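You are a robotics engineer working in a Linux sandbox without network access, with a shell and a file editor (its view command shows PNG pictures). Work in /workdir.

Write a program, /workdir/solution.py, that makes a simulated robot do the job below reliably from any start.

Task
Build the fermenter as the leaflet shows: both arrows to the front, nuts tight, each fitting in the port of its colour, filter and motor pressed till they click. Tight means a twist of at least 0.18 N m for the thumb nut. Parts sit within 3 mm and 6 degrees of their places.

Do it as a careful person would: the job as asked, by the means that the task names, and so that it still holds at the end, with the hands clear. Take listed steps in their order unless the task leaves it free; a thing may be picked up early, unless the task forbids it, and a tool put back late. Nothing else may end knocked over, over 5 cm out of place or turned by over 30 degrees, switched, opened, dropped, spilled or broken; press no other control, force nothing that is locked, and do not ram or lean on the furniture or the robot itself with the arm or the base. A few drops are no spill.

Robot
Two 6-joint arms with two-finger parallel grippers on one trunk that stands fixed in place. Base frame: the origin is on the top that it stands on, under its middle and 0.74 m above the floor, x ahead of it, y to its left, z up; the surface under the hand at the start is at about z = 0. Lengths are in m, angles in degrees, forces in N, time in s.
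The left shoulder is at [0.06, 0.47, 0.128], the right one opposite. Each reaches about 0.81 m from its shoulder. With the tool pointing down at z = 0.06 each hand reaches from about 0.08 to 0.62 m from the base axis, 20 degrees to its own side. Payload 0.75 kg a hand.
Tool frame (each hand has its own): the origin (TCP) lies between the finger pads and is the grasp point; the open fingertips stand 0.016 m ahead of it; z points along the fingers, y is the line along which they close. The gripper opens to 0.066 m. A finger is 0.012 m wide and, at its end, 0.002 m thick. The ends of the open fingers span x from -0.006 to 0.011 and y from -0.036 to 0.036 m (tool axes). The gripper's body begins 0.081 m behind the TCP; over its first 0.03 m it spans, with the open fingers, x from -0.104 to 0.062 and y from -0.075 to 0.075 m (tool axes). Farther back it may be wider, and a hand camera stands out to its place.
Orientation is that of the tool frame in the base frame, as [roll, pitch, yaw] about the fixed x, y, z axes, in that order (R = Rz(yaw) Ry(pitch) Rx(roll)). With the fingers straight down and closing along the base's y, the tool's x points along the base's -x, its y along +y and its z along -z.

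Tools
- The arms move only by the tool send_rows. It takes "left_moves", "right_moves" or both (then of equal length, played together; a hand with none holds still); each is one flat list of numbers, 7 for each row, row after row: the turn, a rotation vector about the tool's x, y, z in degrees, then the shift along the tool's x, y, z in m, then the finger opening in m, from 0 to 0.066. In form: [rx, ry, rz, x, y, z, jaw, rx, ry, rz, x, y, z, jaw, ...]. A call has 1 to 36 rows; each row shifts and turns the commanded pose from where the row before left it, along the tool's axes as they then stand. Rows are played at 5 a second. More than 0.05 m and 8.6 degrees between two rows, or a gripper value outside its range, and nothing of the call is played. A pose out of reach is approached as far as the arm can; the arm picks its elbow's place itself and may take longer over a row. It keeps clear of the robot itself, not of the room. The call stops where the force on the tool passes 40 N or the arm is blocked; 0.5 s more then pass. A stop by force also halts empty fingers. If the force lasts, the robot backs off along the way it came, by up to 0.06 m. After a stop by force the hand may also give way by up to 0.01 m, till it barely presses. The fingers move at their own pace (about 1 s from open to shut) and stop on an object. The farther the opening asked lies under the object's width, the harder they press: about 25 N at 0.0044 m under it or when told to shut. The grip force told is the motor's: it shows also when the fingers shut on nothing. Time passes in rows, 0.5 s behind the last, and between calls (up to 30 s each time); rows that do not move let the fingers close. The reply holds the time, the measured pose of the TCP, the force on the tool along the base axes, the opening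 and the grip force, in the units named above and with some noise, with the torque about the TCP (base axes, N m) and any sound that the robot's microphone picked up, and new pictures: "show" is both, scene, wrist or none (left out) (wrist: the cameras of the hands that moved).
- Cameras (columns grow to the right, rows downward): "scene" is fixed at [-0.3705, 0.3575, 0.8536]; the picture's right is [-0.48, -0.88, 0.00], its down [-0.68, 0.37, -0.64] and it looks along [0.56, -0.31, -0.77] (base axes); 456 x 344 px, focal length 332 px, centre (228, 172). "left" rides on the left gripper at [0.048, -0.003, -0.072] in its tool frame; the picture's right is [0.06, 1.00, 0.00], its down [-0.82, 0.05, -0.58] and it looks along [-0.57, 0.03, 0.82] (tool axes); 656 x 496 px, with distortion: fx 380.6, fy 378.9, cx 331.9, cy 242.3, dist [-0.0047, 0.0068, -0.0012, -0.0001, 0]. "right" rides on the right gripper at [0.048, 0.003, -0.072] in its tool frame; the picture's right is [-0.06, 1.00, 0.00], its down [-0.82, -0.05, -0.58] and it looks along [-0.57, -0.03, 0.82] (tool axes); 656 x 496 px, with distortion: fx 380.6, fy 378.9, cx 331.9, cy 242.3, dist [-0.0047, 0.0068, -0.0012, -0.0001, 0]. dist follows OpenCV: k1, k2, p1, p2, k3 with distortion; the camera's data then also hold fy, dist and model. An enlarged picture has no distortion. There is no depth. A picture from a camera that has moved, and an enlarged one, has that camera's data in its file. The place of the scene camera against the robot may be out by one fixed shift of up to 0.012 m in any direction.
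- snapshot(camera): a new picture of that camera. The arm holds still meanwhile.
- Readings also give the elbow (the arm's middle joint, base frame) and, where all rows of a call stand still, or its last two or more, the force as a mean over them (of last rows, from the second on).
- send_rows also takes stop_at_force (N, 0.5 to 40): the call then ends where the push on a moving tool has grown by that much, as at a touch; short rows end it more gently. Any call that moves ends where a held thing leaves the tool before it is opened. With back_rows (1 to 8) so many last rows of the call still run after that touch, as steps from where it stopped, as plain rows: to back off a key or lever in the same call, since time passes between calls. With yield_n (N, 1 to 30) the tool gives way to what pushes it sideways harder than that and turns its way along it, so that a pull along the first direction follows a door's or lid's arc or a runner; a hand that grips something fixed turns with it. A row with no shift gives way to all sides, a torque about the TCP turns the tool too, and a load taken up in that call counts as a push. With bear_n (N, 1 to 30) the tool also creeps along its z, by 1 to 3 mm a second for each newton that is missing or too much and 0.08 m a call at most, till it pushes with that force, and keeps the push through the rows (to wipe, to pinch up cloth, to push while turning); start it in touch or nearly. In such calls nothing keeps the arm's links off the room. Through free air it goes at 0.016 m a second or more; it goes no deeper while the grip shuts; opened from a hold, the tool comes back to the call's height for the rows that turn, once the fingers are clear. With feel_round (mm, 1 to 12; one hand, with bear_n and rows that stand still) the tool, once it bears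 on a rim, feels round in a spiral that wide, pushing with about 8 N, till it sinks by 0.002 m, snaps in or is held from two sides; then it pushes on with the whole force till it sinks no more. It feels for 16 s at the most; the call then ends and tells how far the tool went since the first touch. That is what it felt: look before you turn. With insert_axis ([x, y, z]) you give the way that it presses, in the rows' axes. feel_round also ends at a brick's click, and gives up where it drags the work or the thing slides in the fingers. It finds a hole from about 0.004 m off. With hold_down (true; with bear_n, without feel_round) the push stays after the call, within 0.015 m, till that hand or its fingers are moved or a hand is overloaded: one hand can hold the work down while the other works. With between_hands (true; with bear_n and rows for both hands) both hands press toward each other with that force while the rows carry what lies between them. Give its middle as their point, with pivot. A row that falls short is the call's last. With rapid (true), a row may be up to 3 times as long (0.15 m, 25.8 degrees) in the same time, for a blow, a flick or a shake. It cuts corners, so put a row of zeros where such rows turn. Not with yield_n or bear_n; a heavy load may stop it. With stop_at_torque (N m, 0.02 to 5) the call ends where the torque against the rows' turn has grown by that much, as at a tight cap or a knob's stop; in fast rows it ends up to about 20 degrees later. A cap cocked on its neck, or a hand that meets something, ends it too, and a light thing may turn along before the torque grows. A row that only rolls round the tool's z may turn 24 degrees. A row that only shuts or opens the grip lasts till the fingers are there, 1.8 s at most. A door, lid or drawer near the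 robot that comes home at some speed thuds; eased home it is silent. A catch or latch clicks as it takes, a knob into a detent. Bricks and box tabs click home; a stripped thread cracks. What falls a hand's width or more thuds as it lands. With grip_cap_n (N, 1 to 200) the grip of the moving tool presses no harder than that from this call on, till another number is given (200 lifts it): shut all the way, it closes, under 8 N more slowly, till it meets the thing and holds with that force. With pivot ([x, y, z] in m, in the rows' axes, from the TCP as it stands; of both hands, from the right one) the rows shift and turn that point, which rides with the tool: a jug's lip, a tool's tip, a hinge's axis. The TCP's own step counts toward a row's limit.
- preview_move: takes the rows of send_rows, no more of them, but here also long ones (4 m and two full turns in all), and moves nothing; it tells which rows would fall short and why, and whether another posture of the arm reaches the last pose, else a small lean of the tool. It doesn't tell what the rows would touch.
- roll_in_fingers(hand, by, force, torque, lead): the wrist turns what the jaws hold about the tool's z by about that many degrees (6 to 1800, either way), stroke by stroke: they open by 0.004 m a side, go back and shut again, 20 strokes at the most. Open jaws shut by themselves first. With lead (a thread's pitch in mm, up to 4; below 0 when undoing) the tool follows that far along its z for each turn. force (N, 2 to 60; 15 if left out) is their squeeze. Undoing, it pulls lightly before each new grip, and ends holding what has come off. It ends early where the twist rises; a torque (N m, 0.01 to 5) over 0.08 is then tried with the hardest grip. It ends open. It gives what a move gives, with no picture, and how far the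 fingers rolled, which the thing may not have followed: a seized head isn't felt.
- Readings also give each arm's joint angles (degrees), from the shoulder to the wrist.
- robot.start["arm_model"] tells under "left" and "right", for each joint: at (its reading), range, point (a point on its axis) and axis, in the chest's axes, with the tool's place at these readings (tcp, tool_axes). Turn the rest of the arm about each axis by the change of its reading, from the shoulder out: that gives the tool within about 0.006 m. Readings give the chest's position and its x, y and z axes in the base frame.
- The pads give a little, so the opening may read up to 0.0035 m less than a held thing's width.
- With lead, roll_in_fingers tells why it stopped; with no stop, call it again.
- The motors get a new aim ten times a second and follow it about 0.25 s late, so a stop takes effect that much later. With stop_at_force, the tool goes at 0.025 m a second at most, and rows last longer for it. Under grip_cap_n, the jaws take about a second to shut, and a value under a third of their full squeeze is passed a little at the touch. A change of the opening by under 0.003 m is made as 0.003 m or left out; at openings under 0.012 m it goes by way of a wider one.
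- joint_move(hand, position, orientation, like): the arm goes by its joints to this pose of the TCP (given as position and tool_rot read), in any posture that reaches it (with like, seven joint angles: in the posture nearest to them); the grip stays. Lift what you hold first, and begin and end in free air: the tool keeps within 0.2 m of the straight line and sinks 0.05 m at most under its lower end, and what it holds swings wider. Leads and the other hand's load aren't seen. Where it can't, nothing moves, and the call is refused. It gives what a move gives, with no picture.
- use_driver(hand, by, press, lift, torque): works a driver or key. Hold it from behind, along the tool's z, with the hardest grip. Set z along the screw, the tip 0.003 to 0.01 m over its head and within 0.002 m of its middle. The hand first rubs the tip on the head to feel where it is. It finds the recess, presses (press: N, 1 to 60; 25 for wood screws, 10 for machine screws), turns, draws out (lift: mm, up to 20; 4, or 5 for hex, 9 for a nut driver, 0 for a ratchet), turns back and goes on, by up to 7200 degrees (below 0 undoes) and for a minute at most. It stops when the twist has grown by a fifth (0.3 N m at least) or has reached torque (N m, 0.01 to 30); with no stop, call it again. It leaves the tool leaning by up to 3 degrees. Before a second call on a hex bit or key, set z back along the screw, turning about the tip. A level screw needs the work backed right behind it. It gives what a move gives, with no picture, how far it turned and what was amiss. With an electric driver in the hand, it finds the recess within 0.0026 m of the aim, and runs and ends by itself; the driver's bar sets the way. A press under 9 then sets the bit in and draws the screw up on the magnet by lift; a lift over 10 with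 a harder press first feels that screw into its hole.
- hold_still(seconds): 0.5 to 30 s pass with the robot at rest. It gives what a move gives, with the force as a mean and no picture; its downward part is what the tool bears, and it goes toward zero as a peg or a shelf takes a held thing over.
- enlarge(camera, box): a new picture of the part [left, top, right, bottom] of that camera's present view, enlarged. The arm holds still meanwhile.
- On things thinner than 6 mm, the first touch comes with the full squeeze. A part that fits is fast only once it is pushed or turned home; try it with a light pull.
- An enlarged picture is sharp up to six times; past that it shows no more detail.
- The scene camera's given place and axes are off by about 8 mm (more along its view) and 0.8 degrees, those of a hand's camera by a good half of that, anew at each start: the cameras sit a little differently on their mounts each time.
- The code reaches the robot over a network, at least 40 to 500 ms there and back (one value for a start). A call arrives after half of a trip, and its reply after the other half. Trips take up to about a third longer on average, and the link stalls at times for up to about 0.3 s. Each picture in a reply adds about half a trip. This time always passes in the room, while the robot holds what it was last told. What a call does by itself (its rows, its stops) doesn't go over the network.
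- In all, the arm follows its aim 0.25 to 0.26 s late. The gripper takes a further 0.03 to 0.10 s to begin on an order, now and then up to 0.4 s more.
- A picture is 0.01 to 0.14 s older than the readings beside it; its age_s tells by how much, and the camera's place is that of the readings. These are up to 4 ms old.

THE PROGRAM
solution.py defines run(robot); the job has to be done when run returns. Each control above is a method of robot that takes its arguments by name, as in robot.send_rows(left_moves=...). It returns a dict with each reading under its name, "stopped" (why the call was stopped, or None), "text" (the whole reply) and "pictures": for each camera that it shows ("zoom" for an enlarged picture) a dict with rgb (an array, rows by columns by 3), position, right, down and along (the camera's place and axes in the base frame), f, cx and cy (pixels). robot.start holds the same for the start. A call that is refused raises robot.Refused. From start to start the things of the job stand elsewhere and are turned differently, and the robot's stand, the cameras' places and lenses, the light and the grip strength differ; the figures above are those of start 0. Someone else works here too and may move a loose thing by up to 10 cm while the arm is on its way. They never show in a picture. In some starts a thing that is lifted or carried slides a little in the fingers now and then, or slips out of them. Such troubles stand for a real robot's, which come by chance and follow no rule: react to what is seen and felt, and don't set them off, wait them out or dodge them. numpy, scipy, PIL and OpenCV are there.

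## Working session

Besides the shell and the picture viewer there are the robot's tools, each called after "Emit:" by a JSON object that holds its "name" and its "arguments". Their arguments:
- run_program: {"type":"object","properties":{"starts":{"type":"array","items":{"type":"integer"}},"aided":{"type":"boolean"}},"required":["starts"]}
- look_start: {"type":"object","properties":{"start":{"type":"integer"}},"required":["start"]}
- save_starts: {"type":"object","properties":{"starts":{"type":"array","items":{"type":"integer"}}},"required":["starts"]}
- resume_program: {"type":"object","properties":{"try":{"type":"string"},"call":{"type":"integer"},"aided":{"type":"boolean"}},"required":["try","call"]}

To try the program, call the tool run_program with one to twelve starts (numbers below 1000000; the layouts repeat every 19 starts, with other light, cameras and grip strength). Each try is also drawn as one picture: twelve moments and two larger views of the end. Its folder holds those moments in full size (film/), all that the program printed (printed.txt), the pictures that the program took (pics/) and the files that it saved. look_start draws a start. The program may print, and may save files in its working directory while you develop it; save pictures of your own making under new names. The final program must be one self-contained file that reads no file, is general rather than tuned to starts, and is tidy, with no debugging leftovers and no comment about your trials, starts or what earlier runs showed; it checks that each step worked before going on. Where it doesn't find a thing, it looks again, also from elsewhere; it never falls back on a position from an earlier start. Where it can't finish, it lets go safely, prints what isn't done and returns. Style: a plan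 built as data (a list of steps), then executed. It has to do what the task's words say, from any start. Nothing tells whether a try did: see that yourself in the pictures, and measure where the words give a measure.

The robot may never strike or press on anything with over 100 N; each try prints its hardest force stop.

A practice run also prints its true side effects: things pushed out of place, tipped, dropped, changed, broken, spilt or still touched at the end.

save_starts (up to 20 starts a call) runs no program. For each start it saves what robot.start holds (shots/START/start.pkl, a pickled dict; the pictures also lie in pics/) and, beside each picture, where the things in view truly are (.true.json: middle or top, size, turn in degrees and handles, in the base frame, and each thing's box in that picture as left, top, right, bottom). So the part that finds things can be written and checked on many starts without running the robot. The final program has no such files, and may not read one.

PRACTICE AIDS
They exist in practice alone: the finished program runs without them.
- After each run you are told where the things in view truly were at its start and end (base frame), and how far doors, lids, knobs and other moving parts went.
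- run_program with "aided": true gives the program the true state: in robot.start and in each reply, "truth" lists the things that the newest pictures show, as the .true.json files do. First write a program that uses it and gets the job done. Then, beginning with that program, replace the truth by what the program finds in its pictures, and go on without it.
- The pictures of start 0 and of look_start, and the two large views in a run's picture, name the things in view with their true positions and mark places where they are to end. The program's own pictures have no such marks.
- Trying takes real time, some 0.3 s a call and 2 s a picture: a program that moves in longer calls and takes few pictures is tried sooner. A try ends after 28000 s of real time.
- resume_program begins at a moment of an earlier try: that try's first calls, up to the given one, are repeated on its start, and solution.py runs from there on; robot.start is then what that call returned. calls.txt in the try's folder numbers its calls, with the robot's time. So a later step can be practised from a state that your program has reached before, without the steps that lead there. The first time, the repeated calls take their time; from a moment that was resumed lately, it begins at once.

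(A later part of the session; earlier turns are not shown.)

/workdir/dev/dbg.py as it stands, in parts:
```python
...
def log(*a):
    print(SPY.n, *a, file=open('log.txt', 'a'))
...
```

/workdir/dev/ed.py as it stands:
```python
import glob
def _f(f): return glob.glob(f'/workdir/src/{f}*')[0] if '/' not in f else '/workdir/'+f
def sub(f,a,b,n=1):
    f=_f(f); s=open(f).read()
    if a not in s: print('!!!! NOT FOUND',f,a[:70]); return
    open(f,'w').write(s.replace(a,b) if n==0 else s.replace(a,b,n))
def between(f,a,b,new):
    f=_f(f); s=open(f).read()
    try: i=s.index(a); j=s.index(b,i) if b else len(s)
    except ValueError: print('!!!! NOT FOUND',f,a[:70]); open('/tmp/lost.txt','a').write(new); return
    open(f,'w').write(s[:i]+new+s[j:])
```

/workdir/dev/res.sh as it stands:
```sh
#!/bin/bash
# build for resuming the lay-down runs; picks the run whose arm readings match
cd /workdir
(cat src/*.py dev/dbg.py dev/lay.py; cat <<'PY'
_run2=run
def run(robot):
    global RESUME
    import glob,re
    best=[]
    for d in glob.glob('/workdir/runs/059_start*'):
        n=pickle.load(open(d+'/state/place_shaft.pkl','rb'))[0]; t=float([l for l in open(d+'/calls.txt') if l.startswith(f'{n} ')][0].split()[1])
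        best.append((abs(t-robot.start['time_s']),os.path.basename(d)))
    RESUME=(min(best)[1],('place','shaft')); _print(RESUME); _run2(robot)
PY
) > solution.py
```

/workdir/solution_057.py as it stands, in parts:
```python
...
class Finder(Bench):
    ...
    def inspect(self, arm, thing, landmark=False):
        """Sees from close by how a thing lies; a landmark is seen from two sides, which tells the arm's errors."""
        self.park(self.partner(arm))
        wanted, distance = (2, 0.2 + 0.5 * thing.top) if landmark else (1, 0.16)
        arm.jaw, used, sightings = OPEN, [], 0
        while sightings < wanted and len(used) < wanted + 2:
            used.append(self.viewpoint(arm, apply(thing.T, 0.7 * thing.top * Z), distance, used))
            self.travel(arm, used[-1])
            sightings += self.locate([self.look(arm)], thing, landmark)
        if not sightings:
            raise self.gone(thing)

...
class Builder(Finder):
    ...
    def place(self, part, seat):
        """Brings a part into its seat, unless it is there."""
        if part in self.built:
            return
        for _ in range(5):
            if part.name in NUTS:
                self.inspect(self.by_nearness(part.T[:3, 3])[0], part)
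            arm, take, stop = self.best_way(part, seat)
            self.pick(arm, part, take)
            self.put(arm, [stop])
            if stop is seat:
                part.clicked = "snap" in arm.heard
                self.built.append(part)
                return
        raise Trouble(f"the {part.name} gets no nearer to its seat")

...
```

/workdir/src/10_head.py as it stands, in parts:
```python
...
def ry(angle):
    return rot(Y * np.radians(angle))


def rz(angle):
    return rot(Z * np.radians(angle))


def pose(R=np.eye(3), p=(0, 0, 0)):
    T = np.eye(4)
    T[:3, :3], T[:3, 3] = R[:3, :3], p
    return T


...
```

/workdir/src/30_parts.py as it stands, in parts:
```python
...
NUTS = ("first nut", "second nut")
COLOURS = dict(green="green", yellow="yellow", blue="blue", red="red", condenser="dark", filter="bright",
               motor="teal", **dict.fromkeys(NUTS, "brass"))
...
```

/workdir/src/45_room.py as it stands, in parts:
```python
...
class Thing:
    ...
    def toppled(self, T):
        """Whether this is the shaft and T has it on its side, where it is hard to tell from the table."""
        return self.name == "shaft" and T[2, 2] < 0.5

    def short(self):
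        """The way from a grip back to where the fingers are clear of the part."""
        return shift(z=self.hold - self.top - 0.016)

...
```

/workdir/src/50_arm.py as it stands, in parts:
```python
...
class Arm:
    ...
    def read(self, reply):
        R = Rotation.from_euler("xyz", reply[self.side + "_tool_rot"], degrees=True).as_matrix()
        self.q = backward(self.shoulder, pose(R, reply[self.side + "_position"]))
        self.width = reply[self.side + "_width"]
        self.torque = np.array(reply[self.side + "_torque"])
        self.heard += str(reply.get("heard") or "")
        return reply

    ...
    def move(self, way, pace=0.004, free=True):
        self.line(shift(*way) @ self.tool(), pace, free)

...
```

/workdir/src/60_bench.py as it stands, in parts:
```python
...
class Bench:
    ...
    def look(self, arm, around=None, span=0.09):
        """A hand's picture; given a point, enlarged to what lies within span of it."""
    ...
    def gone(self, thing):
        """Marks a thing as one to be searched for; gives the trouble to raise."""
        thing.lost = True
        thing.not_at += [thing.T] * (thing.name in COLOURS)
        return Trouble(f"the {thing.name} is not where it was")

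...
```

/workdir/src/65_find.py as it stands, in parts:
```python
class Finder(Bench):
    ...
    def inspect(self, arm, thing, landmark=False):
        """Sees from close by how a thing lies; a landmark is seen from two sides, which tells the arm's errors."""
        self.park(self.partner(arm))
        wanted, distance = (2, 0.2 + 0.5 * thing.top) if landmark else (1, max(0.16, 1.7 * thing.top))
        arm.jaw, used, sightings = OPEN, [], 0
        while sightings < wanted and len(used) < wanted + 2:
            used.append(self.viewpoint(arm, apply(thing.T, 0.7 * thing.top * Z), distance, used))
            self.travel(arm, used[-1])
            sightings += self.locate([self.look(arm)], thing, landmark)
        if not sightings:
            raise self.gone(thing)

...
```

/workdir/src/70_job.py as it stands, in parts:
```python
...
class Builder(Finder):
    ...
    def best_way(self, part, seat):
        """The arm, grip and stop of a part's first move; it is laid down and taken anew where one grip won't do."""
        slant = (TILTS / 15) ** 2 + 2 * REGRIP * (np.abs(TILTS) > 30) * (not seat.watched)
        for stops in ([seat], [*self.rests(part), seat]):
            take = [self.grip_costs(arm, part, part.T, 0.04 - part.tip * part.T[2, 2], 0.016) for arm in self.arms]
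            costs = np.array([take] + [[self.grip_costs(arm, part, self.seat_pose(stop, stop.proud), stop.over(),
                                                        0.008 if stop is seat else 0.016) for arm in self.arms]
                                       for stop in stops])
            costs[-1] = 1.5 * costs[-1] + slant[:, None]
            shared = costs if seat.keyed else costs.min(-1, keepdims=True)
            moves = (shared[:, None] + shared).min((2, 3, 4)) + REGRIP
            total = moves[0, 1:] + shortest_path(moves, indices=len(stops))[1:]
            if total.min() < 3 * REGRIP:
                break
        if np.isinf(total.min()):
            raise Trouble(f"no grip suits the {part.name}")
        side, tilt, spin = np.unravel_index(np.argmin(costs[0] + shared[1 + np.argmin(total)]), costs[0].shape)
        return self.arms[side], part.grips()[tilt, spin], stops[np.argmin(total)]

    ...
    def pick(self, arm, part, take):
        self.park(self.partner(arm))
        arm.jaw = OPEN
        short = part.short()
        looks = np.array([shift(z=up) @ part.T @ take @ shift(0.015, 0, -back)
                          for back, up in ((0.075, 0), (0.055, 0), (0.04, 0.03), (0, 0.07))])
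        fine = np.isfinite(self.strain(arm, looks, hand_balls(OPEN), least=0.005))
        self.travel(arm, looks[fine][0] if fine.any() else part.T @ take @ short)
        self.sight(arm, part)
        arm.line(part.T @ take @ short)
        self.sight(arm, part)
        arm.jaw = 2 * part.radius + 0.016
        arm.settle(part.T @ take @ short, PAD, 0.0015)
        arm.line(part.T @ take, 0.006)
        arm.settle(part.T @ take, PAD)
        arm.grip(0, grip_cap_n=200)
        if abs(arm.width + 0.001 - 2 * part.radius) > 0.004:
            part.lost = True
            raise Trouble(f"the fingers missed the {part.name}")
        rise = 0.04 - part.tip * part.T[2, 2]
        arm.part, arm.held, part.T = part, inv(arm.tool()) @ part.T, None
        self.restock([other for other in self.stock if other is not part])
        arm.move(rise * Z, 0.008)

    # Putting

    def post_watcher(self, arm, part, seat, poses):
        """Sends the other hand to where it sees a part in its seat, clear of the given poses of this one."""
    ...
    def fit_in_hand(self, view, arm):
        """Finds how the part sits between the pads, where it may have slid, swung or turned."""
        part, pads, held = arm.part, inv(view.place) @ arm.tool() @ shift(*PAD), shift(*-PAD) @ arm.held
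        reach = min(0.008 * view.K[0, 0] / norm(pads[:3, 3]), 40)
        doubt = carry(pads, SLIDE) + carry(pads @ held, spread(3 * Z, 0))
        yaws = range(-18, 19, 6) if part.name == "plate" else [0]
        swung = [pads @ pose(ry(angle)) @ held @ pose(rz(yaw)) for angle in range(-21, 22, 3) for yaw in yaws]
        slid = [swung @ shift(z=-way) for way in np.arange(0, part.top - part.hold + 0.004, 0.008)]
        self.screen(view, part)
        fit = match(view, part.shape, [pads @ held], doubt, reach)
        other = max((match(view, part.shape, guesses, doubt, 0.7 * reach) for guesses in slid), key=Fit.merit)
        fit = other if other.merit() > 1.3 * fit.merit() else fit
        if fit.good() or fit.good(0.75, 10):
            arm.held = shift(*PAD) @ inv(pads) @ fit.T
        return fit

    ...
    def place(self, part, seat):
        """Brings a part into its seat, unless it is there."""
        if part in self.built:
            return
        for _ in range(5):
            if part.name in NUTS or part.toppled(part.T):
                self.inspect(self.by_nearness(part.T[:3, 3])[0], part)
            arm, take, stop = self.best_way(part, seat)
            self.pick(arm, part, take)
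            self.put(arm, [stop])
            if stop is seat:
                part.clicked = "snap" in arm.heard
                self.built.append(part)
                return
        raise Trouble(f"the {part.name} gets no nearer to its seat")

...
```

```bash
cd /workdir && for d in runs/06[0-7]_*; do echo == $d; grep -E "locate|way|fit . shaft|hand|closed|PRINT|!!|lowered|END" $d/log.txt | sed -E 's/true\[.*//; s/p\[[^]]*\] ax\[[^]]*\] yaw[-0-9.]*//; s/  +/ /g' | cut -c1-110; done
```

```text
== runs/060_start1
60 locate shaft 60:86/154 mark None ERR[12.2 6. 1.9] 
62 locate shaft 62:92/154 mark None ERR[3.5 0.8 0.5] 
62 way shaft T left tilt -80 2.8s
64 fit l shaft 21/46 d [9.8 2.3 0.1] ERR[13.5 3.2 0.6] 
64 fit l shaft 20/46 d [10.2 3.8 0. ] ERR[12.4 4.1 0.6] 
66 fit l shaft 19/40 d [ 0.5 -0.4 -0. ] ERR[4.1 0.4 0.5] 
66 fit l shaft 20/40 d [ 0.9 -1.4 -0. ] ERR[ 4.5 -0.5 0.5] 
71 closed 0.009 33.0
75 hand l shaft 26/28 [ 0. -0.6 -0.1 -0.8 -1. 0. ] ax [-0.4 0.5] ERR[4.6 1.7 0.7] 
79 lowered True
83 way shaft s left tilt -20 1.2s
85 fit l shaft 74/84 d [-0.2 1.6 -0.7] ERR[3.3 1.9 0.6] 
87 fit l shaft 60/68 d [ 0.1 -0.3 -0.1] ERR[3.3 1.6 0.4] 
90 closed 0.009 33.0
95 hand r shaft 100/117 [-0. 0.5 0. 1.3 0.6 3.4] ax [-0.2 0.2] ERR[5.4 1.1 0.3] 
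101 lowered True
106 fit r shaft 17/20 d [-0.2 1. 0. ] ERR[4.5 1. 0.3] 
106 END t=262 real=138
== runs/061_start15
82 locate shaft 82:102/185 mark None ERR[2.4 3.3 0.9] 
84 locate shaft 84:75/175 NO
86 locate shaft 86:65/149 NO
88 locate shaft 88:83/170 NO
88 PRINT place shaft: the shaft is not where it was
92 locate shaft 92:102/185 mark None ERR[1.5 2.2 0.7] 
94 locate shaft 94:75/173 NO
96 locate shaft 96:44/148 NO
98 locate shaft 98:87/167 mark None ERR[ 1.9 2.3 -0.2] 
98 way shaft T left tilt -60 2.7s
101 fit l shaft 22/46 d [ 1.6 1. -0.1] ERR[ 4.2 2. -0.3] 
101 fit l shaft 27/45 d [ 4. 2.1 -0.1] ERR[ 6.5 3.1 -0.3] 
103 fit l shaft 32/40 d [ 1.8 0.4 -0.1] ERR[ 8.2 3.6 -0.4] 
106 closed 0.0092 23.9
110 hand l shaft 26/30 [ 0. 0.5 -0. 0.7 0.4 0.3] ax [0. 1.] ERR[ 2.5 2.4 -7.2] 
113 lowered True
117 way shaft s left tilt -10 1.2s
119 fit l shaft 105/116 d [1.6 0.5 1.2] ERR[ 3.1 0.1 -1.7] 
121 fit l shaft 90/102 d [-0.1 0.3 0.6] ERR[ 3. 0.3 -1.1] 
124 closed 0.0092 24.4
129 hand r shaft 102/116 [-0. -0.2 0. 0.8 0.6 -1.1] ax [-0.3 0.4] ERR[4.3 0.4 0.4] 
135 lowered True
140 fit r shaft 20/20 d [ 1.2 -0.7 -0. ] ERR[4.8 0.5 0.2] 
140 END t=432 real=222
== runs/062_start3
58 locate shaft 58:109/174 mark None ERR[3. 8.7 0.5] 
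61 locate shaft 61:55/148 NO
63 locate shaft 63:60/177 NO
65 locate shaft 65:117/170 mark None ERR[-3.4 4.2 -0.2] 
65 way shaft T right tilt 70 2.7s
67 fit r shaft 118/156 d [-0.4 1. 0.8] ERR[-3.8 5.2 0.4] 
69 fit r shaft 109/147 d [ 0.7 -0.5 0. ] ERR[-3.2 4.7 0.6] 
75 closed 0.009 30.3
79 hand r shaft 9/21 [ 0.6 -11.9 -0.4 0. 0.3 0.1] ax [-9.3 -8.6] ERR[11.1 13.7 -7. ] 
82 lowered True
86 way shaft s right tilt 0 1.2s
88 fit r shaft 36/154 d [-3.6 -1.8 0.3] ERR[-42.9 -4.4 44.1] 
88 fit r shaft 33/154 d [-0.5 -0.8 -0.5] ERR[-39.6 -4. 43.4] 
88 PRINT place shaft: the shaft is not where it was
92 locate shaft 92:106/185 mark None ERR[-1.9 4.7 -0. ] 
94 locate shaft 94:90/151 mark None ERR[-2. 4.4 0.2] 
94 way shaft T right tilt 70 2.8s
96 fit r shaft 116/156 d [-0.8 -1.9 -1.7] ERR[-2.8 2.6 -1.4] 
98 fit r shaft 110/150 d [0.2 0.3 0.5] ERR[-2.6 2.9 -0.9] 
104 closed 0.0092 31.6
108 hand r shaft 30/32 [ 0. 25.9 -0. 1.6 0.2 0.7] ax [18.7 15.8] ERR[-3.1 2.4 0.3] 
110 lowered True
114 way shaft s right tilt 0 1.2s
116 fit r shaft 132/162 d [ 1.8 1. -2.2] ERR[-1. 3.1 -1.3] 
118 fit r shaft 22/113 d [-13.3 22.5 -0. ] ERR[ 13. -32.8 -1.3] 
118 fit r shaft 22/106 d [-19.4 30.6 0.4] ERR[ 6.6 -24.7 -0.9] 
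118 PRINT place shaft: the shaft is not where it was
122 locate shaft 122:112/167 mark None ERR[-2.3 4.6 -0.7] 
122 way shaft s right tilt 0 1.2s
124 fit r shaft 116/158 d [ 0.2 -0.9 -0.8] ERR[-1.9 3.4 -1.5] 
126 fit r shaft 106/132 d [ 0.1 -0.3 -0. ] ERR[-1.9 3.1 -1.5] 
132 closed 0.0092 30.8
137 hand l shaft 81/118 [-0.3 -0. 0. -0.6 -0.7 -1.3] ax [ 0.1 -0.5] ERR[-2.5 3.5 0.3] 
151 lowered True
156 fit l shaft 17/20 d [ 0.4 -0. 0. ] ERR[-2.3 3.1 -0.1] 
156 END t=384 real=274
== runs/063_start5
77 locate shaft 77:103/184 mark None ERR[11.4 4.5 0.8] 
79 locate shaft 79:90/144 mark None ERR[10.8 1. 0.9] 
79 way shaft T left tilt 60 2.5s
81 fit l shaft 121/156 d [ 1.4 -0.5 -1.5] ERR[12. -0.2 -0.2] 
83 fit l shaft 118/149 d [-0.1 -0.1 0.1] ERR[12.1 -0.2 -0.5] 
87 closed 0.0091 27.1
90 hand l shaft 13/36 [-1.4 21.1 0.4 -5.1 0.1 7.4] ax [ -1.2 -19.9] ERR[ 11.2 1.1 -11.9] 
95 lowered True
99 way shaft s left tilt 0 1.1s
101 fit l shaft 15/161 d [ -4.7 -14.5 0.1] ERR[ 4.3 -91. 1.3] 
101 fit l shaft 18/146 d [48. 7. 0.1] ERR[ 57.1 -69.5 1.3] 
101 PRINT place shaft: the shaft is not where it was
105 locate shaft 105:124/170 mark None ERR[11.2 -0.5 -0.4] 
105 way shaft s left tilt 0 1.1s
107 fit l shaft 135/164 d [ 0.6 0.3 -0.1] ERR[12. -0.3 -0.5] 
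109 fit l shaft 117/132 d [0. 0.1 0.2] ERR[12. -0.3 -0.3] 
118 closed 0.0092 27.2
123 hand r shaft 94/117 [ 0.1 -0.1 0. 0.1 0.7 -1. ] ax [-0.4 0.3] ERR[12.5 -0.1 -0.5] 
129 lowered True
134 fit r shaft 16/20 d [-0.6 0.1 0. ] ERR[11.3 -1.4 -0. ] 
134 END t=388 real=142
== runs/064_start8
59 locate shaft 59:104/170 mark None ERR[-1. -0.5 0.8] 
61 locate shaft 61:56/151 NO
63 locate shaft 63:68/184 NO
65 locate shaft 65:77/179 NO
65 PRINT place shaft: the shaft is not where it was
69 locate shaft 69:76/179 NO
71 locate shaft 71:83/181 NO
73 locate shaft 73:104/178 mark None ERR[-0.9 -0.3 0.8] 
75 locate shaft 75:56/177 NO
77 locate shaft 77:56/153 NO
79 locate shaft 79:79/180 NO
79 PRINT place shaft: the shaft is not where it was
83 locate shaft 83:96/179 mark None ERR[-1.1 -0.7 0.8] 
85 locate shaft 85:64/179 NO
87 locate shaft 87:54/153 NO
89 locate shaft 89:72/183 NO
89 PRINT place shaft: the shaft is not where it was
93 locate shaft 93:93/179 mark None ERR[-1.1 -1.1 0.7] 
97 locate shaft 97:77/171 NO
99 locate shaft 99:84/181 NO
101 locate shaft 101:110/177 mark None ERR[-0.5 -0.7 0.9] 
103 locate shaft 103:53/179 NO
105 locate shaft 105:51/176 NO
107 locate shaft 107:85/182 NO
107 PRINT place shaft: the shaft is not where it was
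111 locate shaft 111:91/180 mark None ERR[-1.4 -0.6 0.7] 
113 locate shaft 113:51/149 NO
115 locate shaft 115:58/181 NO
117 locate shaft 117:85/181 NO
117 PRINT place shaft: the shaft is not where it was
121 locate shaft 121:66/141 NO
123 locate shaft 123:86/181 NO
125 locate shaft 125:112/178 mark None ERR[-0.9 -0.6 0.7] 
127 locate shaft 127:68/180 NO
129 locate shaft 129:63/160 NO
131 locate shaft 131:81/180 NO
131 PRINT place shaft: the shaft is not where it was
135 locate shaft 135:87/171 mark None ERR[3.1 2. 0.6] 
139 locate shaft 139:93/181 mark None ERR[-0.6 -1.4 0.8] 
141 locate shaft 141:50/151 NO
143 locate shaft 143:64/184 NO
145 locate shaft 145:80/180 NO
145 PRINT place shaft: the shaft is not where it was
149 locate shaft 149:82/181 NO
151 locate shaft 151:80/179 NO
153 locate shaft 153:117/178 mark None ERR[-0.8 -0.7 0.8] 
155 locate shaft 155:64/181 NO
157 locate shaft 157:59/137 NO
159 locate shaft 159:82/177 NO
159 PRINT place shaft: the shaft is not where it was
163 locate shaft 163:67/140 NO
165 locate shaft 165:95/181 mark None ERR[-2.8 1.2 0.2] 
167 locate shaft 167:59/177 NO
169 locate shaft 169:64/182 NO
171 locate shaft 171:82/180 NO
171 PRINT place shaft: the shaft is not where it was
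174 PRINT Not done: place shaft, place plate, place first nut, tighten first nut, place second nut, tighten se
174 END t=595 real=552
== runs/065_start11
60 locate shaft 60:121/196 mark None ERR[1. 1.8 0.6] 
62 locate shaft 62:89/152 mark None ERR[1.3 7. 0.1] 
62 way shaft T left tilt 70 3.0s
64 fit l shaft 114/154 d [-1.4 -6.3 -0.3] ERR[-0.4 0.7 -0.2] 
66 fit l shaft 109/151 d [ 0.3 0.4 -0. ] ERR[-0.1 1.1 -0.3] 
68 closed 0.0091 30.9
72 hand l shaft 6/32 [ 0.1 25.5 -0. -8.9 -0.1 13.5] ax [-20.9 -12.1] ERR[ 5.7 5.1 -16.3] 
78 lowered True
82 way shaft s left tilt -20 1.3s
84 fit l shaft 19/79 d [-7.1 8.9 -0.1] ERR[35.3 23.1 48.1] 
84 fit l shaft 21/76 d [-9.5 10. -0.1] ERR[32.7 24.3 48.1] 
84 PRINT place shaft: the shaft is not where it was
88 locate shaft 88:115/187 mark None ERR[0.8 1.6 1.5] 
90 locate shaft 90:55/167 NO
92 locate shaft 92:78/172 NO
94 locate shaft 94:70/131 NO
94 PRINT place shaft: the shaft is not where it was
98 locate shaft 98:104/187 mark None ERR[-0.2 4.4 1.6] 
100 locate shaft 100:69/214 NO
102 locate shaft 102:72/171 NO
104 locate shaft 104:69/137 NO
104 PRINT place shaft: the shaft is not where it was
108 locate shaft 108:110/189 mark None ERR[0.8 1.9 1.6] 
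112 locate shaft 112:109/187 mark None ERR[0.3 1.6 1.5] 
114 locate shaft 114:56/173 NO
116 locate shaft 116:79/171 NO
118 locate shaft 118:66/140 NO
118 PRINT place shaft: the shaft is not where it was
122 locate shaft 122:101/189 mark None ERR[0.6 2.1 1.5] 
124 locate shaft 124:49/168 NO
126 locate shaft 126:82/171 NO
128 locate shaft 128:68/138 NO
128 PRINT place shaft: the shaft is not where it was
132 locate shaft 132:110/189 mark None ERR[0.8 2. 1.6] 
134 locate shaft 134:78/213 NO
136 locate shaft 136:77/171 NO
138 locate shaft 138:71/129 NO
138 PRINT place shaft: the shaft is not where it was
142 locate shaft 142:112/189 mark None ERR[0.7 1.8 1.5] 
146 locate shaft 146:116/187 mark None ERR[0.6 1.9 1.5] 
148 locate shaft 148:33/94 NO
150 locate shaft 150:75/171 NO
152 locate shaft 152:70/139 NO
152 PRINT place shaft: the shaft is not where it was
156 locate shaft 156:111/189 mark None ERR[0.4 1.8 1.5] 
158 locate shaft 158:66/202 NO
160 locate shaft 160:81/171 NO
162 locate shaft 162:71/136 NO
162 PRINT place shaft: the shaft is not where it was
166 locate shaft 166:110/189 mark None ERR[0.7 2.1 1.5] 
168 locate shaft 168:63/208 NO
170 locate shaft 170:74/171 NO
172 locate shaft 172:68/133 NO
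172 PRINT place shaft: the shaft is not where it was
175 PRINT Not done: place shaft, place plate, place first nut, tighten first nut, place second nut, tighten se
175 END t=649 real=658
== runs/066_start12
63 locate shaft 63:99/185 mark None ERR[-3.2 -1.8 0.7] 
65 locate shaft 65:85/186 NO
67 locate shaft 67:65/139 NO
69 locate shaft 69:81/145 mark None ERR[ 0. -3.2 0.6] 
69 way shaft T left tilt -70 2.5s
71 fit l shaft 28/50 d [ 1.4 -0.5 0. ] ERR[ 2.5 -4.3 0.6] 
71 fit l shaft 27/50 d [ 3.4 -0.4 -0. ] ERR[ 4.4 -4.2 0.6] 
73 fit l shaft 23/41 d [-2.1 2. -0.1] ERR[-0.4 -1.8 0.5] 
73 fit l shaft 26/40 d [-2.5 3.3 -0. ] ERR[-0.3 -0.9 0.6] 
80 closed 0.0093 31.4
84 hand l shaft 18/27 [ 0. -0.6 -0.1 0.1 0.2 -0.3] ax [-0.3 -0.3] ERR[ 2.5 -1.3 -1.3] 
89 lowered True
93 way shaft s left tilt -20 1.1s
96 fit l shaft 84/94 d [ 2.7 -0.5 0.7] ERR[ 2.7 -3.9 -0.8] 
98 fit l shaft 63/76 d [-0.3 0.2 0.5] ERR[ 2.4 -3.7 -0.3] 
102 closed 0.009 31.1
108 hand r shaft 99/116 [ 0.1 0. -0. 0.5 0.8 -1.2] ax [-0.1 -0.4] ERR[-2.7 -2.7 0.3] 
114 lowered True
119 fit r shaft 16/20 d [-0.6 0. 0. ] ERR[-2.8 -3. 0.2] 
119 END t=295 real=171
== runs/067_start17
69 locate shaft 69:103/187 mark None ERR[-0.7 -2.8 1. ] 
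71 locate shaft 71:41/141 NO
73 locate shaft 73:86/189 NO
75 locate shaft 75:74/140 NO
75 PRINT place shaft: the shaft is not where it was
79 locate shaft 79:105/189 mark None ERR[ 0. -5.9 0.5] 
81 locate shaft 81:60/220 NO
83 locate shaft 83:99/183 mark None ERR[-1.1 -2.7 0.8] 
83 way shaft T right tilt 70 2.5s
87 fit r shaft 116/154 d [ 1.7 -1.1 -0.1] ERR[ 0.9 -4.8 0.8] 
89 fit r shaft 115/152 d [-0.2 -0.3 -0.2] ERR[ 0.7 -5.1 0.6] 
102 closed 0.0095 26.3
106 hand r shaft 12/41 [ 1.8 15.9 -0.2 -13.9 -0.4 8.1] ax [ 9.9 11.3] ERR[ -5.5 -0.9 -23.4] 
109 lowered True
113 way shaft s right tilt 0 1.0s
115 fit r shaft 39/163 d [-4.1 -5.9 0.2] ERR[-38.1 -32.8 45.9] 
115 fit r shaft 36/162 d [-3.8 -6.1 0.1] ERR[-37.8 -33. 45.8] 
115 PRINT place shaft: the shaft is not where it was
119 locate shaft 119:84/184 NO
121 locate shaft 121:92/174 mark None ERR[-16.7 -2.9 0.7] 
123 locate shaft 123:107/167 mark None ERR[-12. -6.2 -0.1] 
123 way shaft T right tilt -70 2.4s
125 fit r shaft 35/50 d [ 1.8 -0.5 -0. ] ERR[-10.2 -6.9 -0.1] 
127 fit r shaft 29/42 d [0.7 1. 0.1] ERR[-9.4 -5.9 0. ] 
127 fit r shaft 28/43 d [1.4 2. 0. ] ERR[-8.7 -5. -0. ] 
134 closed 0.0092 25.8
138 hand r shaft 20/26 [-0.2 5.4 -0.1 7.5 0.2 3.5] ax [-3.5 -4.8] ERR[-8.5 -5.3 -7.6] 
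141 lowered True
145 way shaft s right tilt 0 1.0s
148 fit r shaft 123/163 d [-6.7 -4.2 0.3] ERR[-10.9 -5.2 -3.4] 
150 fit r shaft 125/143 d [-0.1 0.1 0.3] ERR[-11. -5.2 -3.1] 
154 closed 0.0092 25.7
160 hand l shaft 94/114 [-0.2 2.2 0. -1.3 -0.7 -1.7] ax [1. 1.9] ERR[-2.4 -5.4 0.4] 
169 lowered True
174 fit l shaft 14/20 d [-0.4 -0.1 -0. ] ERR[-2.6 -5.3 -0. ] 
175 fit r shaft 19/25 d [ 0.3 -0.2 0.9] ERR[-2.4 -5.3 1.1] 
175 END t=453 real=379
```

```bash
cd /workdir && grep -h -E " hand | fit . shaft" runs/062*/log.txt runs/063*/log.txt runs/065*/log.txt runs/067*/log.txt | grep -E "^(79|108|90|72|106) +hand" | cut -c1-170; for p in "065 66 72" "063 83 90" "067 100 106"; do set -- $p; awk -v a=$2 -v b=$3 '$1>=a && $1<=b' runs/$1*/calls.log | cut -c1-230; echo; done; python - <<'EOF'
import glob
from PIL import Image
L=[('065',66),('065',72),('063',83),('063',90),('067',106),('062',79),('062',108),('060',75)]
M=Image.new('RGB',(4*440,2*333))
for k,(r,n) in enumerate(L): M.paste(Image.open(glob.glob(f'runs/{r}*/v/{n:04d}.jpg')[0]).resize((440,333)),(440*(k%4),333*(k//4)))
M.save('out/m.png')
EOF
```

```text
79   hand r shaft 9/21 [  0.6 -11.9  -0.4   0.    0.3   0.1] ax [-9.3 -8.6] ERR[11.1 13.7 -7. ] true[0.31, -0.509, 0.109] y-88 t59 before ERR[ 8.7 11.3 -7.8] tr
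108   hand r shaft 30/32 [ 0.  25.9 -0.   1.6  0.2  0.7] ax [18.7 15.8] ERR[-3.1  2.4  0.3] true[0.317, -0.507, 0.108] y116 t26 before ERR[ 3.8  7.9 -2.8] tr
90   hand l shaft 13/36 [-1.4 21.1  0.4 -5.1  0.1  7.4] ax [ -1.2 -19.9] ERR[ 11.2   1.1 -11.9] true[0.271, 0.248, 0.111] y-102 t41 before ERR[10.8 -8.4 -4.5] tr
72   hand l shaft 6/32 [ 0.1 25.5 -0.  -8.9 -0.1 13.5] ax [-20.9 -12.1] ERR[  5.7   5.1 -16.3] true[0.288, 0.164, 0.11] y-85 t43 before ERR[-8.6 -3.3 -4.4] tr
106   hand r shaft 12/41 [  1.8  15.9  -0.2 -13.9  -0.4   8.1] ax [ 9.9 11.3] ERR[ -5.5  -0.9 -23.4] true[0.322, -0.504, 0.109] y-151 t61 before ERR[-0.9  5.1 -7.8] tr
66 snapshot {'camera': 'left'} {} None []
67 send_rows {'left_moves': 9} {'position': [0.305, 0.1972, 0.0283], 'tool_rot': [-178.4, 37.9, 79.1], 'contact_force': [0.6, 0.5, 4.0], 'torque': [-0.04, 0.23, -0.26], 'width': 0.0259, 'grasp_force': 0.1} None []
68 send_rows {'left_moves': 1, 'grip_cap_n': 200} {'position': [0.3055, 0.1968, 0.0283], 'tool_rot': [-178.7, 38.0, 78.9], 'contact_force': [3.1, -0.6, 4.1], 'mean force': [1.64, 0.09, 4.31], 'torque': [-0.02, 0.18, -0.19], 'width
69 send_rows {'left_moves': 6} {'position': [0.3045, 0.1975, 0.0629], 'tool_rot': [-178.1, 37.5, 78.9], 'contact_force': [0.6, 0.0, -9.9], 'torque': [0.04, -0.23, 0.24], 'width': 0.0095, 'grasp_force': 30.7} None []
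70 send_rows {'left_moves': 21} {'position': [0.2671, 0.2246, 0.1763], 'tool_rot': [-171.6, 1.3, 68.6], 'contact_force': [1.7, -0.5, 1.0], 'torque': [-0.25, -0.19, 0.05], 'width': 0.0095, 'grasp_force': 30.9} None []
71 send_rows {'left_moves': 21} {'position': [0.2734, 0.1575, 0.1255], 'tool_rot': [176.3, -68.9, 34.9], 'contact_force': [-1.7, 10.0, 0.3], 'torque': [0.07, 0.14, 0.23], 'width': 0.0095, 'grasp_force': 30.7} None []
72 snapshot {'camera': 'left'} {} None []

83 snapshot {'camera': 'left'} {} None []
84 send_rows {'left_moves': 2} {'position': [0.1476, 0.2617, 0.0597], 'tool_rot': [165.3, 48.2, 167.7], 'contact_force': [-0.5, -4.5, -1.6], 'torque': [-0.16, 0.25, -0.13], 'width': 0.026, 'grasp_force': 0.1} None []
85 send_rows {'left_moves': 8} {'position': [0.1779, 0.2643, 0.0338], 'tool_rot': [164.9, 48.9, 167.5], 'contact_force': [-1.9, -0.3, 4.2], 'torque': [0.15, -0.2, 0.22], 'width': 0.026, 'grasp_force': 0.1} None []
86 send_rows {'left_moves': 2} {'position': [0.1788, 0.2639, 0.0331], 'tool_rot': [165.0, 49.0, 167.7], 'contact_force': [0.4, 5.8, 3.3], 'torque': [0.05, 0.0, 0.16], 'width': 0.026, 'grasp_force': 0.1} None []
87 send_rows {'left_moves': 1, 'grip_cap_n': 200} {'position': [0.1797, 0.2638, 0.0325], 'tool_rot': [164.9, 48.7, 167.7], 'contact_force': [0.2, 3.8, -0.5], 'mean force': [-0.27, 3.28, 0.83], 'torque': [0.13, -0.22, 0.18], 'width
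88 send_rows {'left_moves': 7} {'position': [0.1771, 0.2654, 0.0697], 'tool_rot': [164.3, 48.0, 166.9], 'contact_force': [0.5, -1.0, -9.3], 'torque': [-0.19, 0.2, -0.23], 'width': 0.0092, 'grasp_force': 27.4} None []
89 send_rows {'left_moves': 35} {'position': [0.2763, 0.238, 0.1359], 'tool_rot': [178.7, -61.7, 93.5], 'contact_force': [-0.6, 0.7, 1.4], 'torque': [0.24, 0.04, 0.09], 'width': 0.0092, 'grasp_force': 27.2} None []
90 snapshot {'camera': 'left'} {} None []

100 send_rows {'right_moves': 3} {'position': [0.1855, 0.1338, 0.0202], 'tool_rot': [-179.7, 34.3, -156.5], 'contact_force': [0.6, 2.9, -7.2], 'torque': [0.28, -0.01, 0.19], 'width': 0.026, 'grasp_force': 0.1} None []
101 send_rows {'right_moves': 2} {'position': [0.1857, 0.1327, 0.0211], 'tool_rot': [-179.6, 34.3, -156.5], 'contact_force': [0.5, 21.2, -5.1], 'torque': [-0.1, -0.14, 0.01], 'width': 0.026, 'grasp_force': 0.0} None []
102 send_rows {'right_moves': 1, 'grip_cap_n': 200} {'position': [0.1854, 0.1325, 0.0208], 'tool_rot': [-179.6, 34.2, -156.4], 'contact_force': [0.2, 11.7, -0.3], 'mean force': [0.71, 14.16, -1.99], 'torque': [0.22, -0.04, 0.15], 
103 send_rows {'right_moves': 6} {'position': [0.1837, 0.1324, 0.0584], 'tool_rot': [-179.6, 33.9, -156.1], 'contact_force': [0.8, 3.4, -8.4], 'torque': [0.24, -0.03, 0.19], 'width': 0.0095, 'grasp_force': 26.6} None []
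104 send_rows {'right_moves': 25} {'position': [0.3955, -0.1505, 0.2144], 'tool_rot': [-151.9, 15.0, -145.2], 'contact_force': [8.2, 12.0, -0.1], 'torque': [0.22, -0.04, 0.14], 'width': 0.0092, 'grasp_force': 25.9} None []
105 send_rows {'right_moves': 25} {'position': [0.3266, -0.4891, 0.1122], 'tool_rot': [162.8, -65.0, -113.7], 'contact_force': [-7.9, -2.4, -0.6], 'torque': [0.35, -0.25, 0.02], 'width': 0.0092, 'grasp_force': 25.7} None []
106 snapshot {'camera': 'right'} {} None []
```

View /workdir/out/m.png

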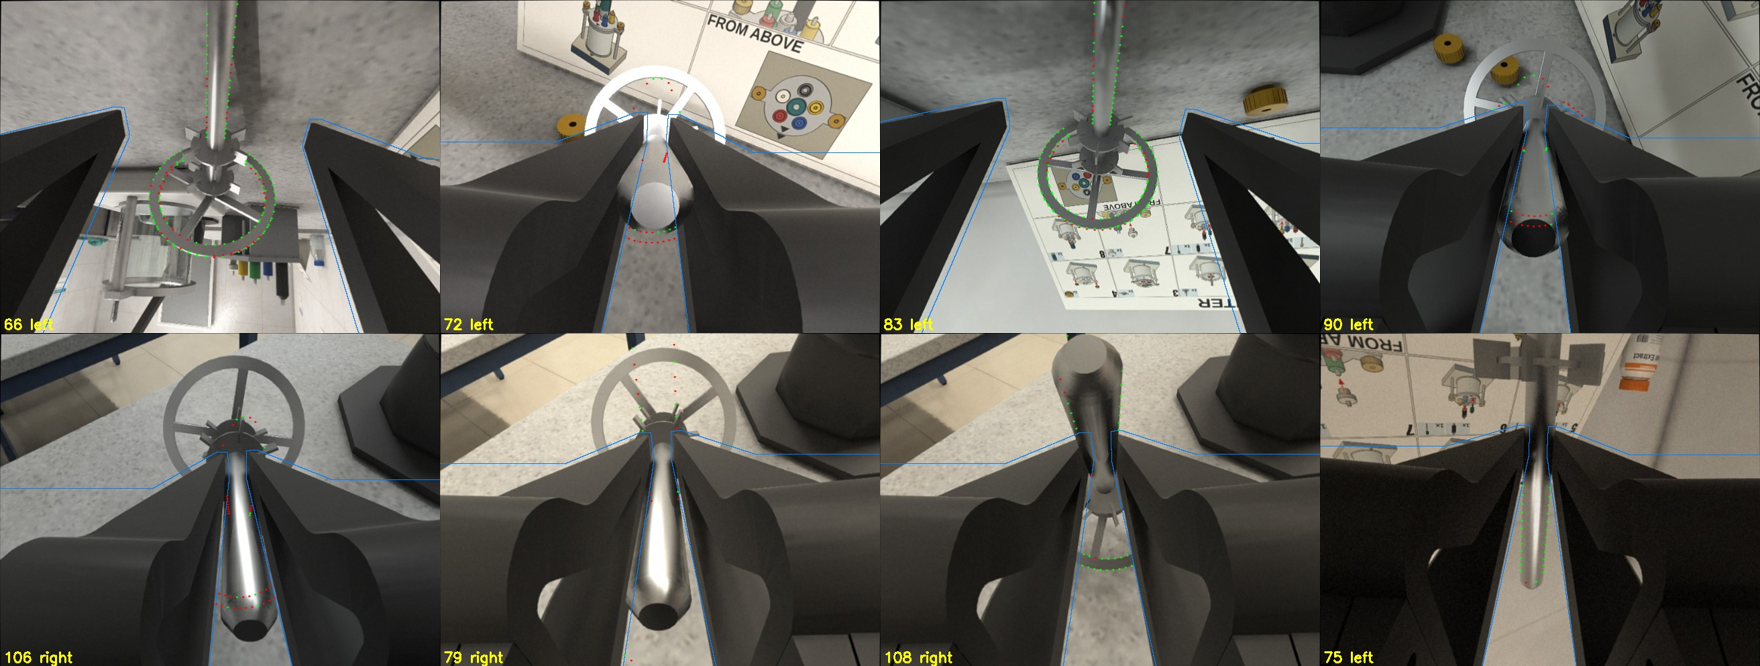

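```bash
cd /workdir && python - <<'EOF'
exec(open('/workdir/dev/ed.py').read())
sub('65','''(1, max(0.16, 1.7 * thing.top))''','''(1, 0.16)''')
sub('70','''if part.name in NUTS or part.toppled(part.T):''','''if part.name in NUTS:''')
sub('60','''[thing.T] * (thing.name in COLOURS)''','''[thing.T] * (thing.name in COLOURS or thing.toppled(thing.T))''')
sub('45','''return self.name == "shaft" and T[2, 2] < 0.5''','''return self.name == "shaft" and bool(T[2, 2] < 0.5)''')
sub('70','''        swung = [pads @ pose(ry(angle)) @ held @ pose(rz(yaw)) for angle in range(-21, 22, 3) for yaw in yaws]
''','''        angles = range(-72, 73, 3) if part.name == "shaft" else range(-21, 22, 3)
        swung = [pads @ pose(ry(angle)) @ held @ pose(rz(yaw)) for angle in angles for yaw in yaws]
''')
sub('45','''    def short(self):''','''    def rise(self):
        """How far the part is lifted before it is carried, so that it hangs free."""
        return 0.11 if self.toppled(self.T) else 0.04 - self.tip * self.T[2, 2]

    def short(self):''')
sub('70','''part.T, 0.04 - part.tip * part.T[2, 2], 0.016)''','''part.T, part.rise(), 0.016)''')
sub('70','''        rise = 0.04 - part.tip * part.T[2, 2]
''','''        rise, may_swing = part.rise(), part.toppled(part.T)
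''')
sub('70','''        arm.move(rise * Z, 0.008)

''','''        arm.move(rise * Z, 0.008)
        if may_swing:
            self.fit_in_hand(self.look(arm), arm)

''')
EOF
bash dev/res.sh; cat > dev/lg.sh <<'EOF'
#!/bin/bash
for d in "$@"; do echo == $d; sed -n '/STEP place shaft/,$p' $d/log.txt | grep -E "locate|way|fit . shaft|hand|PRINT|!!|END" | sed -E 's/true\[.*\] y-?[0-9]+ (t[0-9]+).*/\1/; s/p\[[^]]*\] ax\[[^]]*\] yaw[-0-9.]*//; s/mark None//; s/ d \[[^]]*\]//; s/  +/ /g' | cut -c1-110; done
EOF
```

```text
(no output)
```

Emit:
{"name": "resume_program", "arguments": {"try": "059_start3", "call": 56, "aided": true}}

```text
start 3: the program ran to its end; ended at 281 s after 58 calls; force stops 0; side effects: none; picture: runs/068_start3/film.png
truly, at the start (base frame, m): stirrer shaft middle [0.319, 0.0, 0.073], turned 88.0 degrees; head plate middle [0.035, 0.268, 0.017], turned 136.0 degrees; acidity probe middle [0.257, -0.327, 0.082], turned -89.0 degrees; oxygen probe middle [0.256, -0.272, 0.082], turned -89.0 degrees; temperature probe middle [0.2, -0.273, 0.084], turned -89.0 degrees; air pipe middle [0.199, -0.218, 0.079], turned -89.0 degrees; condenser middle [0.255, -0.217, 0.131], turned -89.0 degrees; thumb nut middle [0.279, 0.19, 0.009], turned 96.0 degrees; thumb nut middle [0.234, 0.25, 0.009], turned 66.0 degrees; air filter middle [0.201, -0.328, 0.122], turned 91.0 degrees; stirrer motor middle [0.095, -0.195, 0.018], turned 20.0 degrees; probe holder middle [0.228, -0.273, 0.057], turned -89.0 degrees; reagent jar cap middle [0.548, 0.56, 0.098], turned -75.0 degrees; reagent jar middle [0.548, 0.56, 0.052], turned -75.0 degrees; leaflet middle [0.502, 0.177, 0.133], turned -88.0 degrees; fermenter stand middle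 [0.168, -0.05, 0.079], turned -90.0 degrees
truly, at the end (base frame, m): stirrer shaft middle [0.168, -0.051, 0.109], turned -87.0 degrees; head plate middle [0.035, 0.268, 0.017], turned 136.0 degrees; acidity probe middle [0.257, -0.327, 0.082], turned -89.0 degrees; oxygen probe middle [0.256, -0.272, 0.082], turned -89.0 degrees; temperature probe middle [0.2, -0.273, 0.084], turned -89.0 degrees; air pipe middle [0.199, -0.218, 0.079], turned -89.0 degrees; condenser middle [0.255, -0.217, 0.131], turned -89.0 degrees; thumb nut middle [0.279, 0.19, 0.009], turned 96.0 degrees; thumb nut middle [0.234, 0.25, 0.009], turned 66.0 degrees; air filter middle [0.201, -0.328, 0.122], turned 91.0 degrees; stirrer motor middle [0.095, -0.195, 0.018], turned 20.0 degrees; fermenter stand middle [0.168, -0.05, 0.079], turned -90.0 degrees; probe holder middle [0.228, -0.273, 0.057], turned -89.0 degrees; leaflet middle [0.502, 0.177, 0.133], turned -88.0 degrees
('059_start3', ('place', 'shaft'))
place shaft: the shaft is not where it was
```

Emit:
{"name": "resume_program", "arguments": {"try": "059_start8", "call": 57, "aided": true}}

```text
start 8: the program ran to its end; ended at 261 s after 57 calls; force stops 0; side effects: none; picture: runs/069_start8/film.png
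truly, at the start (base frame, m): stirrer shaft middle [0.178, 0.243, 0.073], turned 91.0 degrees; head plate middle [0.017, 0.275, 0.017], turned 98.0 degrees; acidity probe middle [0.281, -0.235, 0.082], turned -73.0 degrees; temperature probe middle [0.211, -0.199, 0.084], turned -73.0 degrees; air pipe middle [0.194, -0.147, 0.079], turned -73.0 degrees; condenser middle [0.248, -0.13, 0.131], turned -73.0 degrees; thumb nut middle [0.257, 0.323, 0.009], turned 74.0 degrees; thumb nut middle [0.212, 0.407, 0.009], turned -64.0 degrees; air filter middle [0.227, -0.252, 0.122], turned 107.0 degrees; stirrer motor middle [0.078, -0.283, 0.018], turned -113.0 degrees; probe holder middle [0.237, -0.191, 0.057], turned -73.0 degrees; fermenter stand middle [0.168, 0.05, 0.079], turned -90.0 degrees; leaflet middle [0.405, 0.369, 0.133], turned -88.0 degrees; glass slide carton middle [0.548, -0.53, 0.014], turned -83.0 degrees
truly, at the end (base frame, m): stirrer shaft middle [0.168, 0.049, 0.109], turned -60.0 degrees; head plate middle [0.017, 0.275, 0.017], turned 98.0 degrees; acidity probe middle [0.281, -0.235, 0.082], turned -73.0 degrees; oxygen probe middle [0.264, -0.182, 0.082], turned -73.0 degrees; temperature probe middle [0.211, -0.199, 0.084], turned -73.0 degrees; air pipe middle [0.194, -0.147, 0.079], turned -73.0 degrees; condenser middle [0.248, -0.13, 0.131], turned -73.0 degrees; thumb nut middle [0.257, 0.323, 0.009], turned 74.0 degrees; thumb nut middle [0.212, 0.407, 0.009], turned -64.0 degrees; air filter middle [0.227, -0.252, 0.122], turned 107.0 degrees; stirrer motor middle [0.078, -0.283, 0.018], turned -113.0 degrees; fermenter stand middle [0.168, 0.05, 0.079], turned -90.0 degrees; probe holder middle [0.237, -0.191, 0.057],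 turned -73.0 degrees; leaflet middle [0.424, 0.365, 0.133], turned -90.0 degrees
('059_start8', ('place', 'shaft'))
```

Emit:
{"name": "resume_program", "arguments": {"try": "059_start11", "call": 58, "aided": true}}

```text
start 11: the program ran to its end; ended at 269 s after 46 calls; force stops 0; side effects: none; picture: runs/070_start11/film.png
truly, at the start (base frame, m): stirrer shaft middle [0.285, 0.144, 0.073], turned -175.0 degrees; head plate middle [0.039, 0.256, 0.017], turned -74.0 degrees; oxygen probe middle [0.317, -0.286, 0.082], turned -119.0 degrees; temperature probe middle [0.268, -0.259, 0.084], turned -119.0 degrees; air pipe middle [0.295, -0.211, 0.079], turned -119.0 degrees; condenser middle [0.344, -0.238, 0.131], turned -119.0 degrees; thumb nut middle [0.162, 0.218, 0.009], turned 85.0 degrees; thumb nut middle [0.332, 0.275, 0.009], turned 95.0 degrees; air filter middle [0.241, -0.307, 0.122], turned 61.0 degrees; stirrer motor middle [0.05, -0.288, 0.018], turned -84.0 degrees; probe holder middle [0.293, -0.272, 0.057], turned -119.0 degrees; reagent jar cap middle [0.548, 0.56, 0.098], turned -75.0 degrees; reagent jar middle [0.548, 0.56, 0.052], turned -75.0 degrees; leaflet middle [0.504, 0.219, 0.133], turned -85.0 degrees; fermenter stand middle [0.168, -0.05, 0.079], turned -90.0 degrees; glass slide carton middle [0.548, -0.63, 0.014], turned -83.0 degrees
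truly, at the end (base frame, m): stirrer shaft middle [0.168, -0.049, 0.109], turned -32.0 degrees; head plate middle [0.039, 0.256, 0.017], turned -74.0 degrees; acidity probe middle [0.29, -0.334, 0.082], turned -119.0 degrees; oxygen probe middle [0.317, -0.286, 0.082], turned -119.0 degrees; temperature probe middle [0.268, -0.259, 0.084], turned -119.0 degrees; air pipe middle [0.295, -0.211, 0.079], turned -119.0 degrees; condenser middle [0.344, -0.238, 0.131], turned -119.0 degrees; thumb nut middle [0.162, 0.218, 0.009], turned 85.0 degrees; thumb nut middle [0.332, 0.275, 0.009], turned 95.0 degrees; air filter middle [0.241, -0.307, 0.122], turned 61.0 degrees; stirrer motor middle [0.05, -0.288, 0.018], turned -84.0 degrees; fermenter stand middle [0.168, -0.05, 0.079], turned -90.0 degrees; probe holder middle [0.293, -0.272, 0.057], turned -119.0 degrees; leaflet middle [0.504, 0.219, 0.133], turned -85.0 degrees
('059_start11', ('place', 'shaft'))
```

Emit:
{"name": "resume_program", "arguments": {"try": "059_start17", "call": 67, "aided": true}}

```text
start 17: the program ran to its end; ended at 315 s after 56 calls; force stops 0; side effects: none; picture: runs/071_start17/film.png
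truly, at the start (base frame, m): stirrer shaft middle [0.229, 0.133, 0.073], turned -84.0 degrees; head plate middle [0.025, 0.225, 0.017], turned -136.0 degrees; acidity probe middle [0.372, -0.278, 0.082], turned -81.0 degrees; oxygen probe middle [0.363, -0.224, 0.082], turned -81.0 degrees; temperature probe middle [0.308, -0.233, 0.084], turned -81.0 degrees; air pipe middle [0.299, -0.179, 0.079], turned -81.0 degrees; condenser middle [0.354, -0.17, 0.131], turned -81.0 degrees; thumb nut middle [0.179, 0.275, 0.009], turned 91.0 degrees; thumb nut middle [0.261, 0.239, 0.009], turned 140.0 degrees; air filter middle [0.317, -0.287, 0.122], turned 99.0 degrees; stirrer motor middle [0.033, -0.251, 0.018], turned 29.0 degrees; probe holder middle [0.335, -0.229, 0.057], turned -81.0 degrees; fermenter stand middle [0.168, -0.05, 0.079], turned -90.0 degrees; leaflet middle [0.473, 0.201, 0.133], turned -85.0 degrees
truly, at the end (base frame, m): stirrer shaft middle [0.168, -0.049, 0.109], turned -111.0 degrees; head plate middle [0.025, 0.225, 0.017], turned -136.0 degrees; acidity probe middle [0.372, -0.278, 0.082], turned -81.0 degrees; oxygen probe middle [0.363, -0.224, 0.082], turned -81.0 degrees; temperature probe middle [0.308, -0.233, 0.084], turned -81.0 degrees; air pipe middle [0.299, -0.179, 0.079], turned -81.0 degrees; condenser middle [0.354, -0.17, 0.131], turned -81.0 degrees; thumb nut middle [0.179, 0.275, 0.009], turned 91.0 degrees; thumb nut middle [0.261, 0.239, 0.009], turned 140.0 degrees; stirrer motor middle [0.033, -0.251, 0.018], turned 29.0 degrees; fermenter stand middle [0.168, -0.05, 0.079], turned -90.0 degrees; probe holder middle [0.335, -0.229, 0.057], turned -81.0 degrees; reagent jar cap middle [0.548, 0.56, 0.098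], turned -75.0 degrees; reagent jar middle [0.548, 0.56, 0.052], turned -75.0 degrees; leaflet middle [0.473, 0.201, 0.133], turned -85.0 degrees
('059_start17', ('place', 'shaft'))
```

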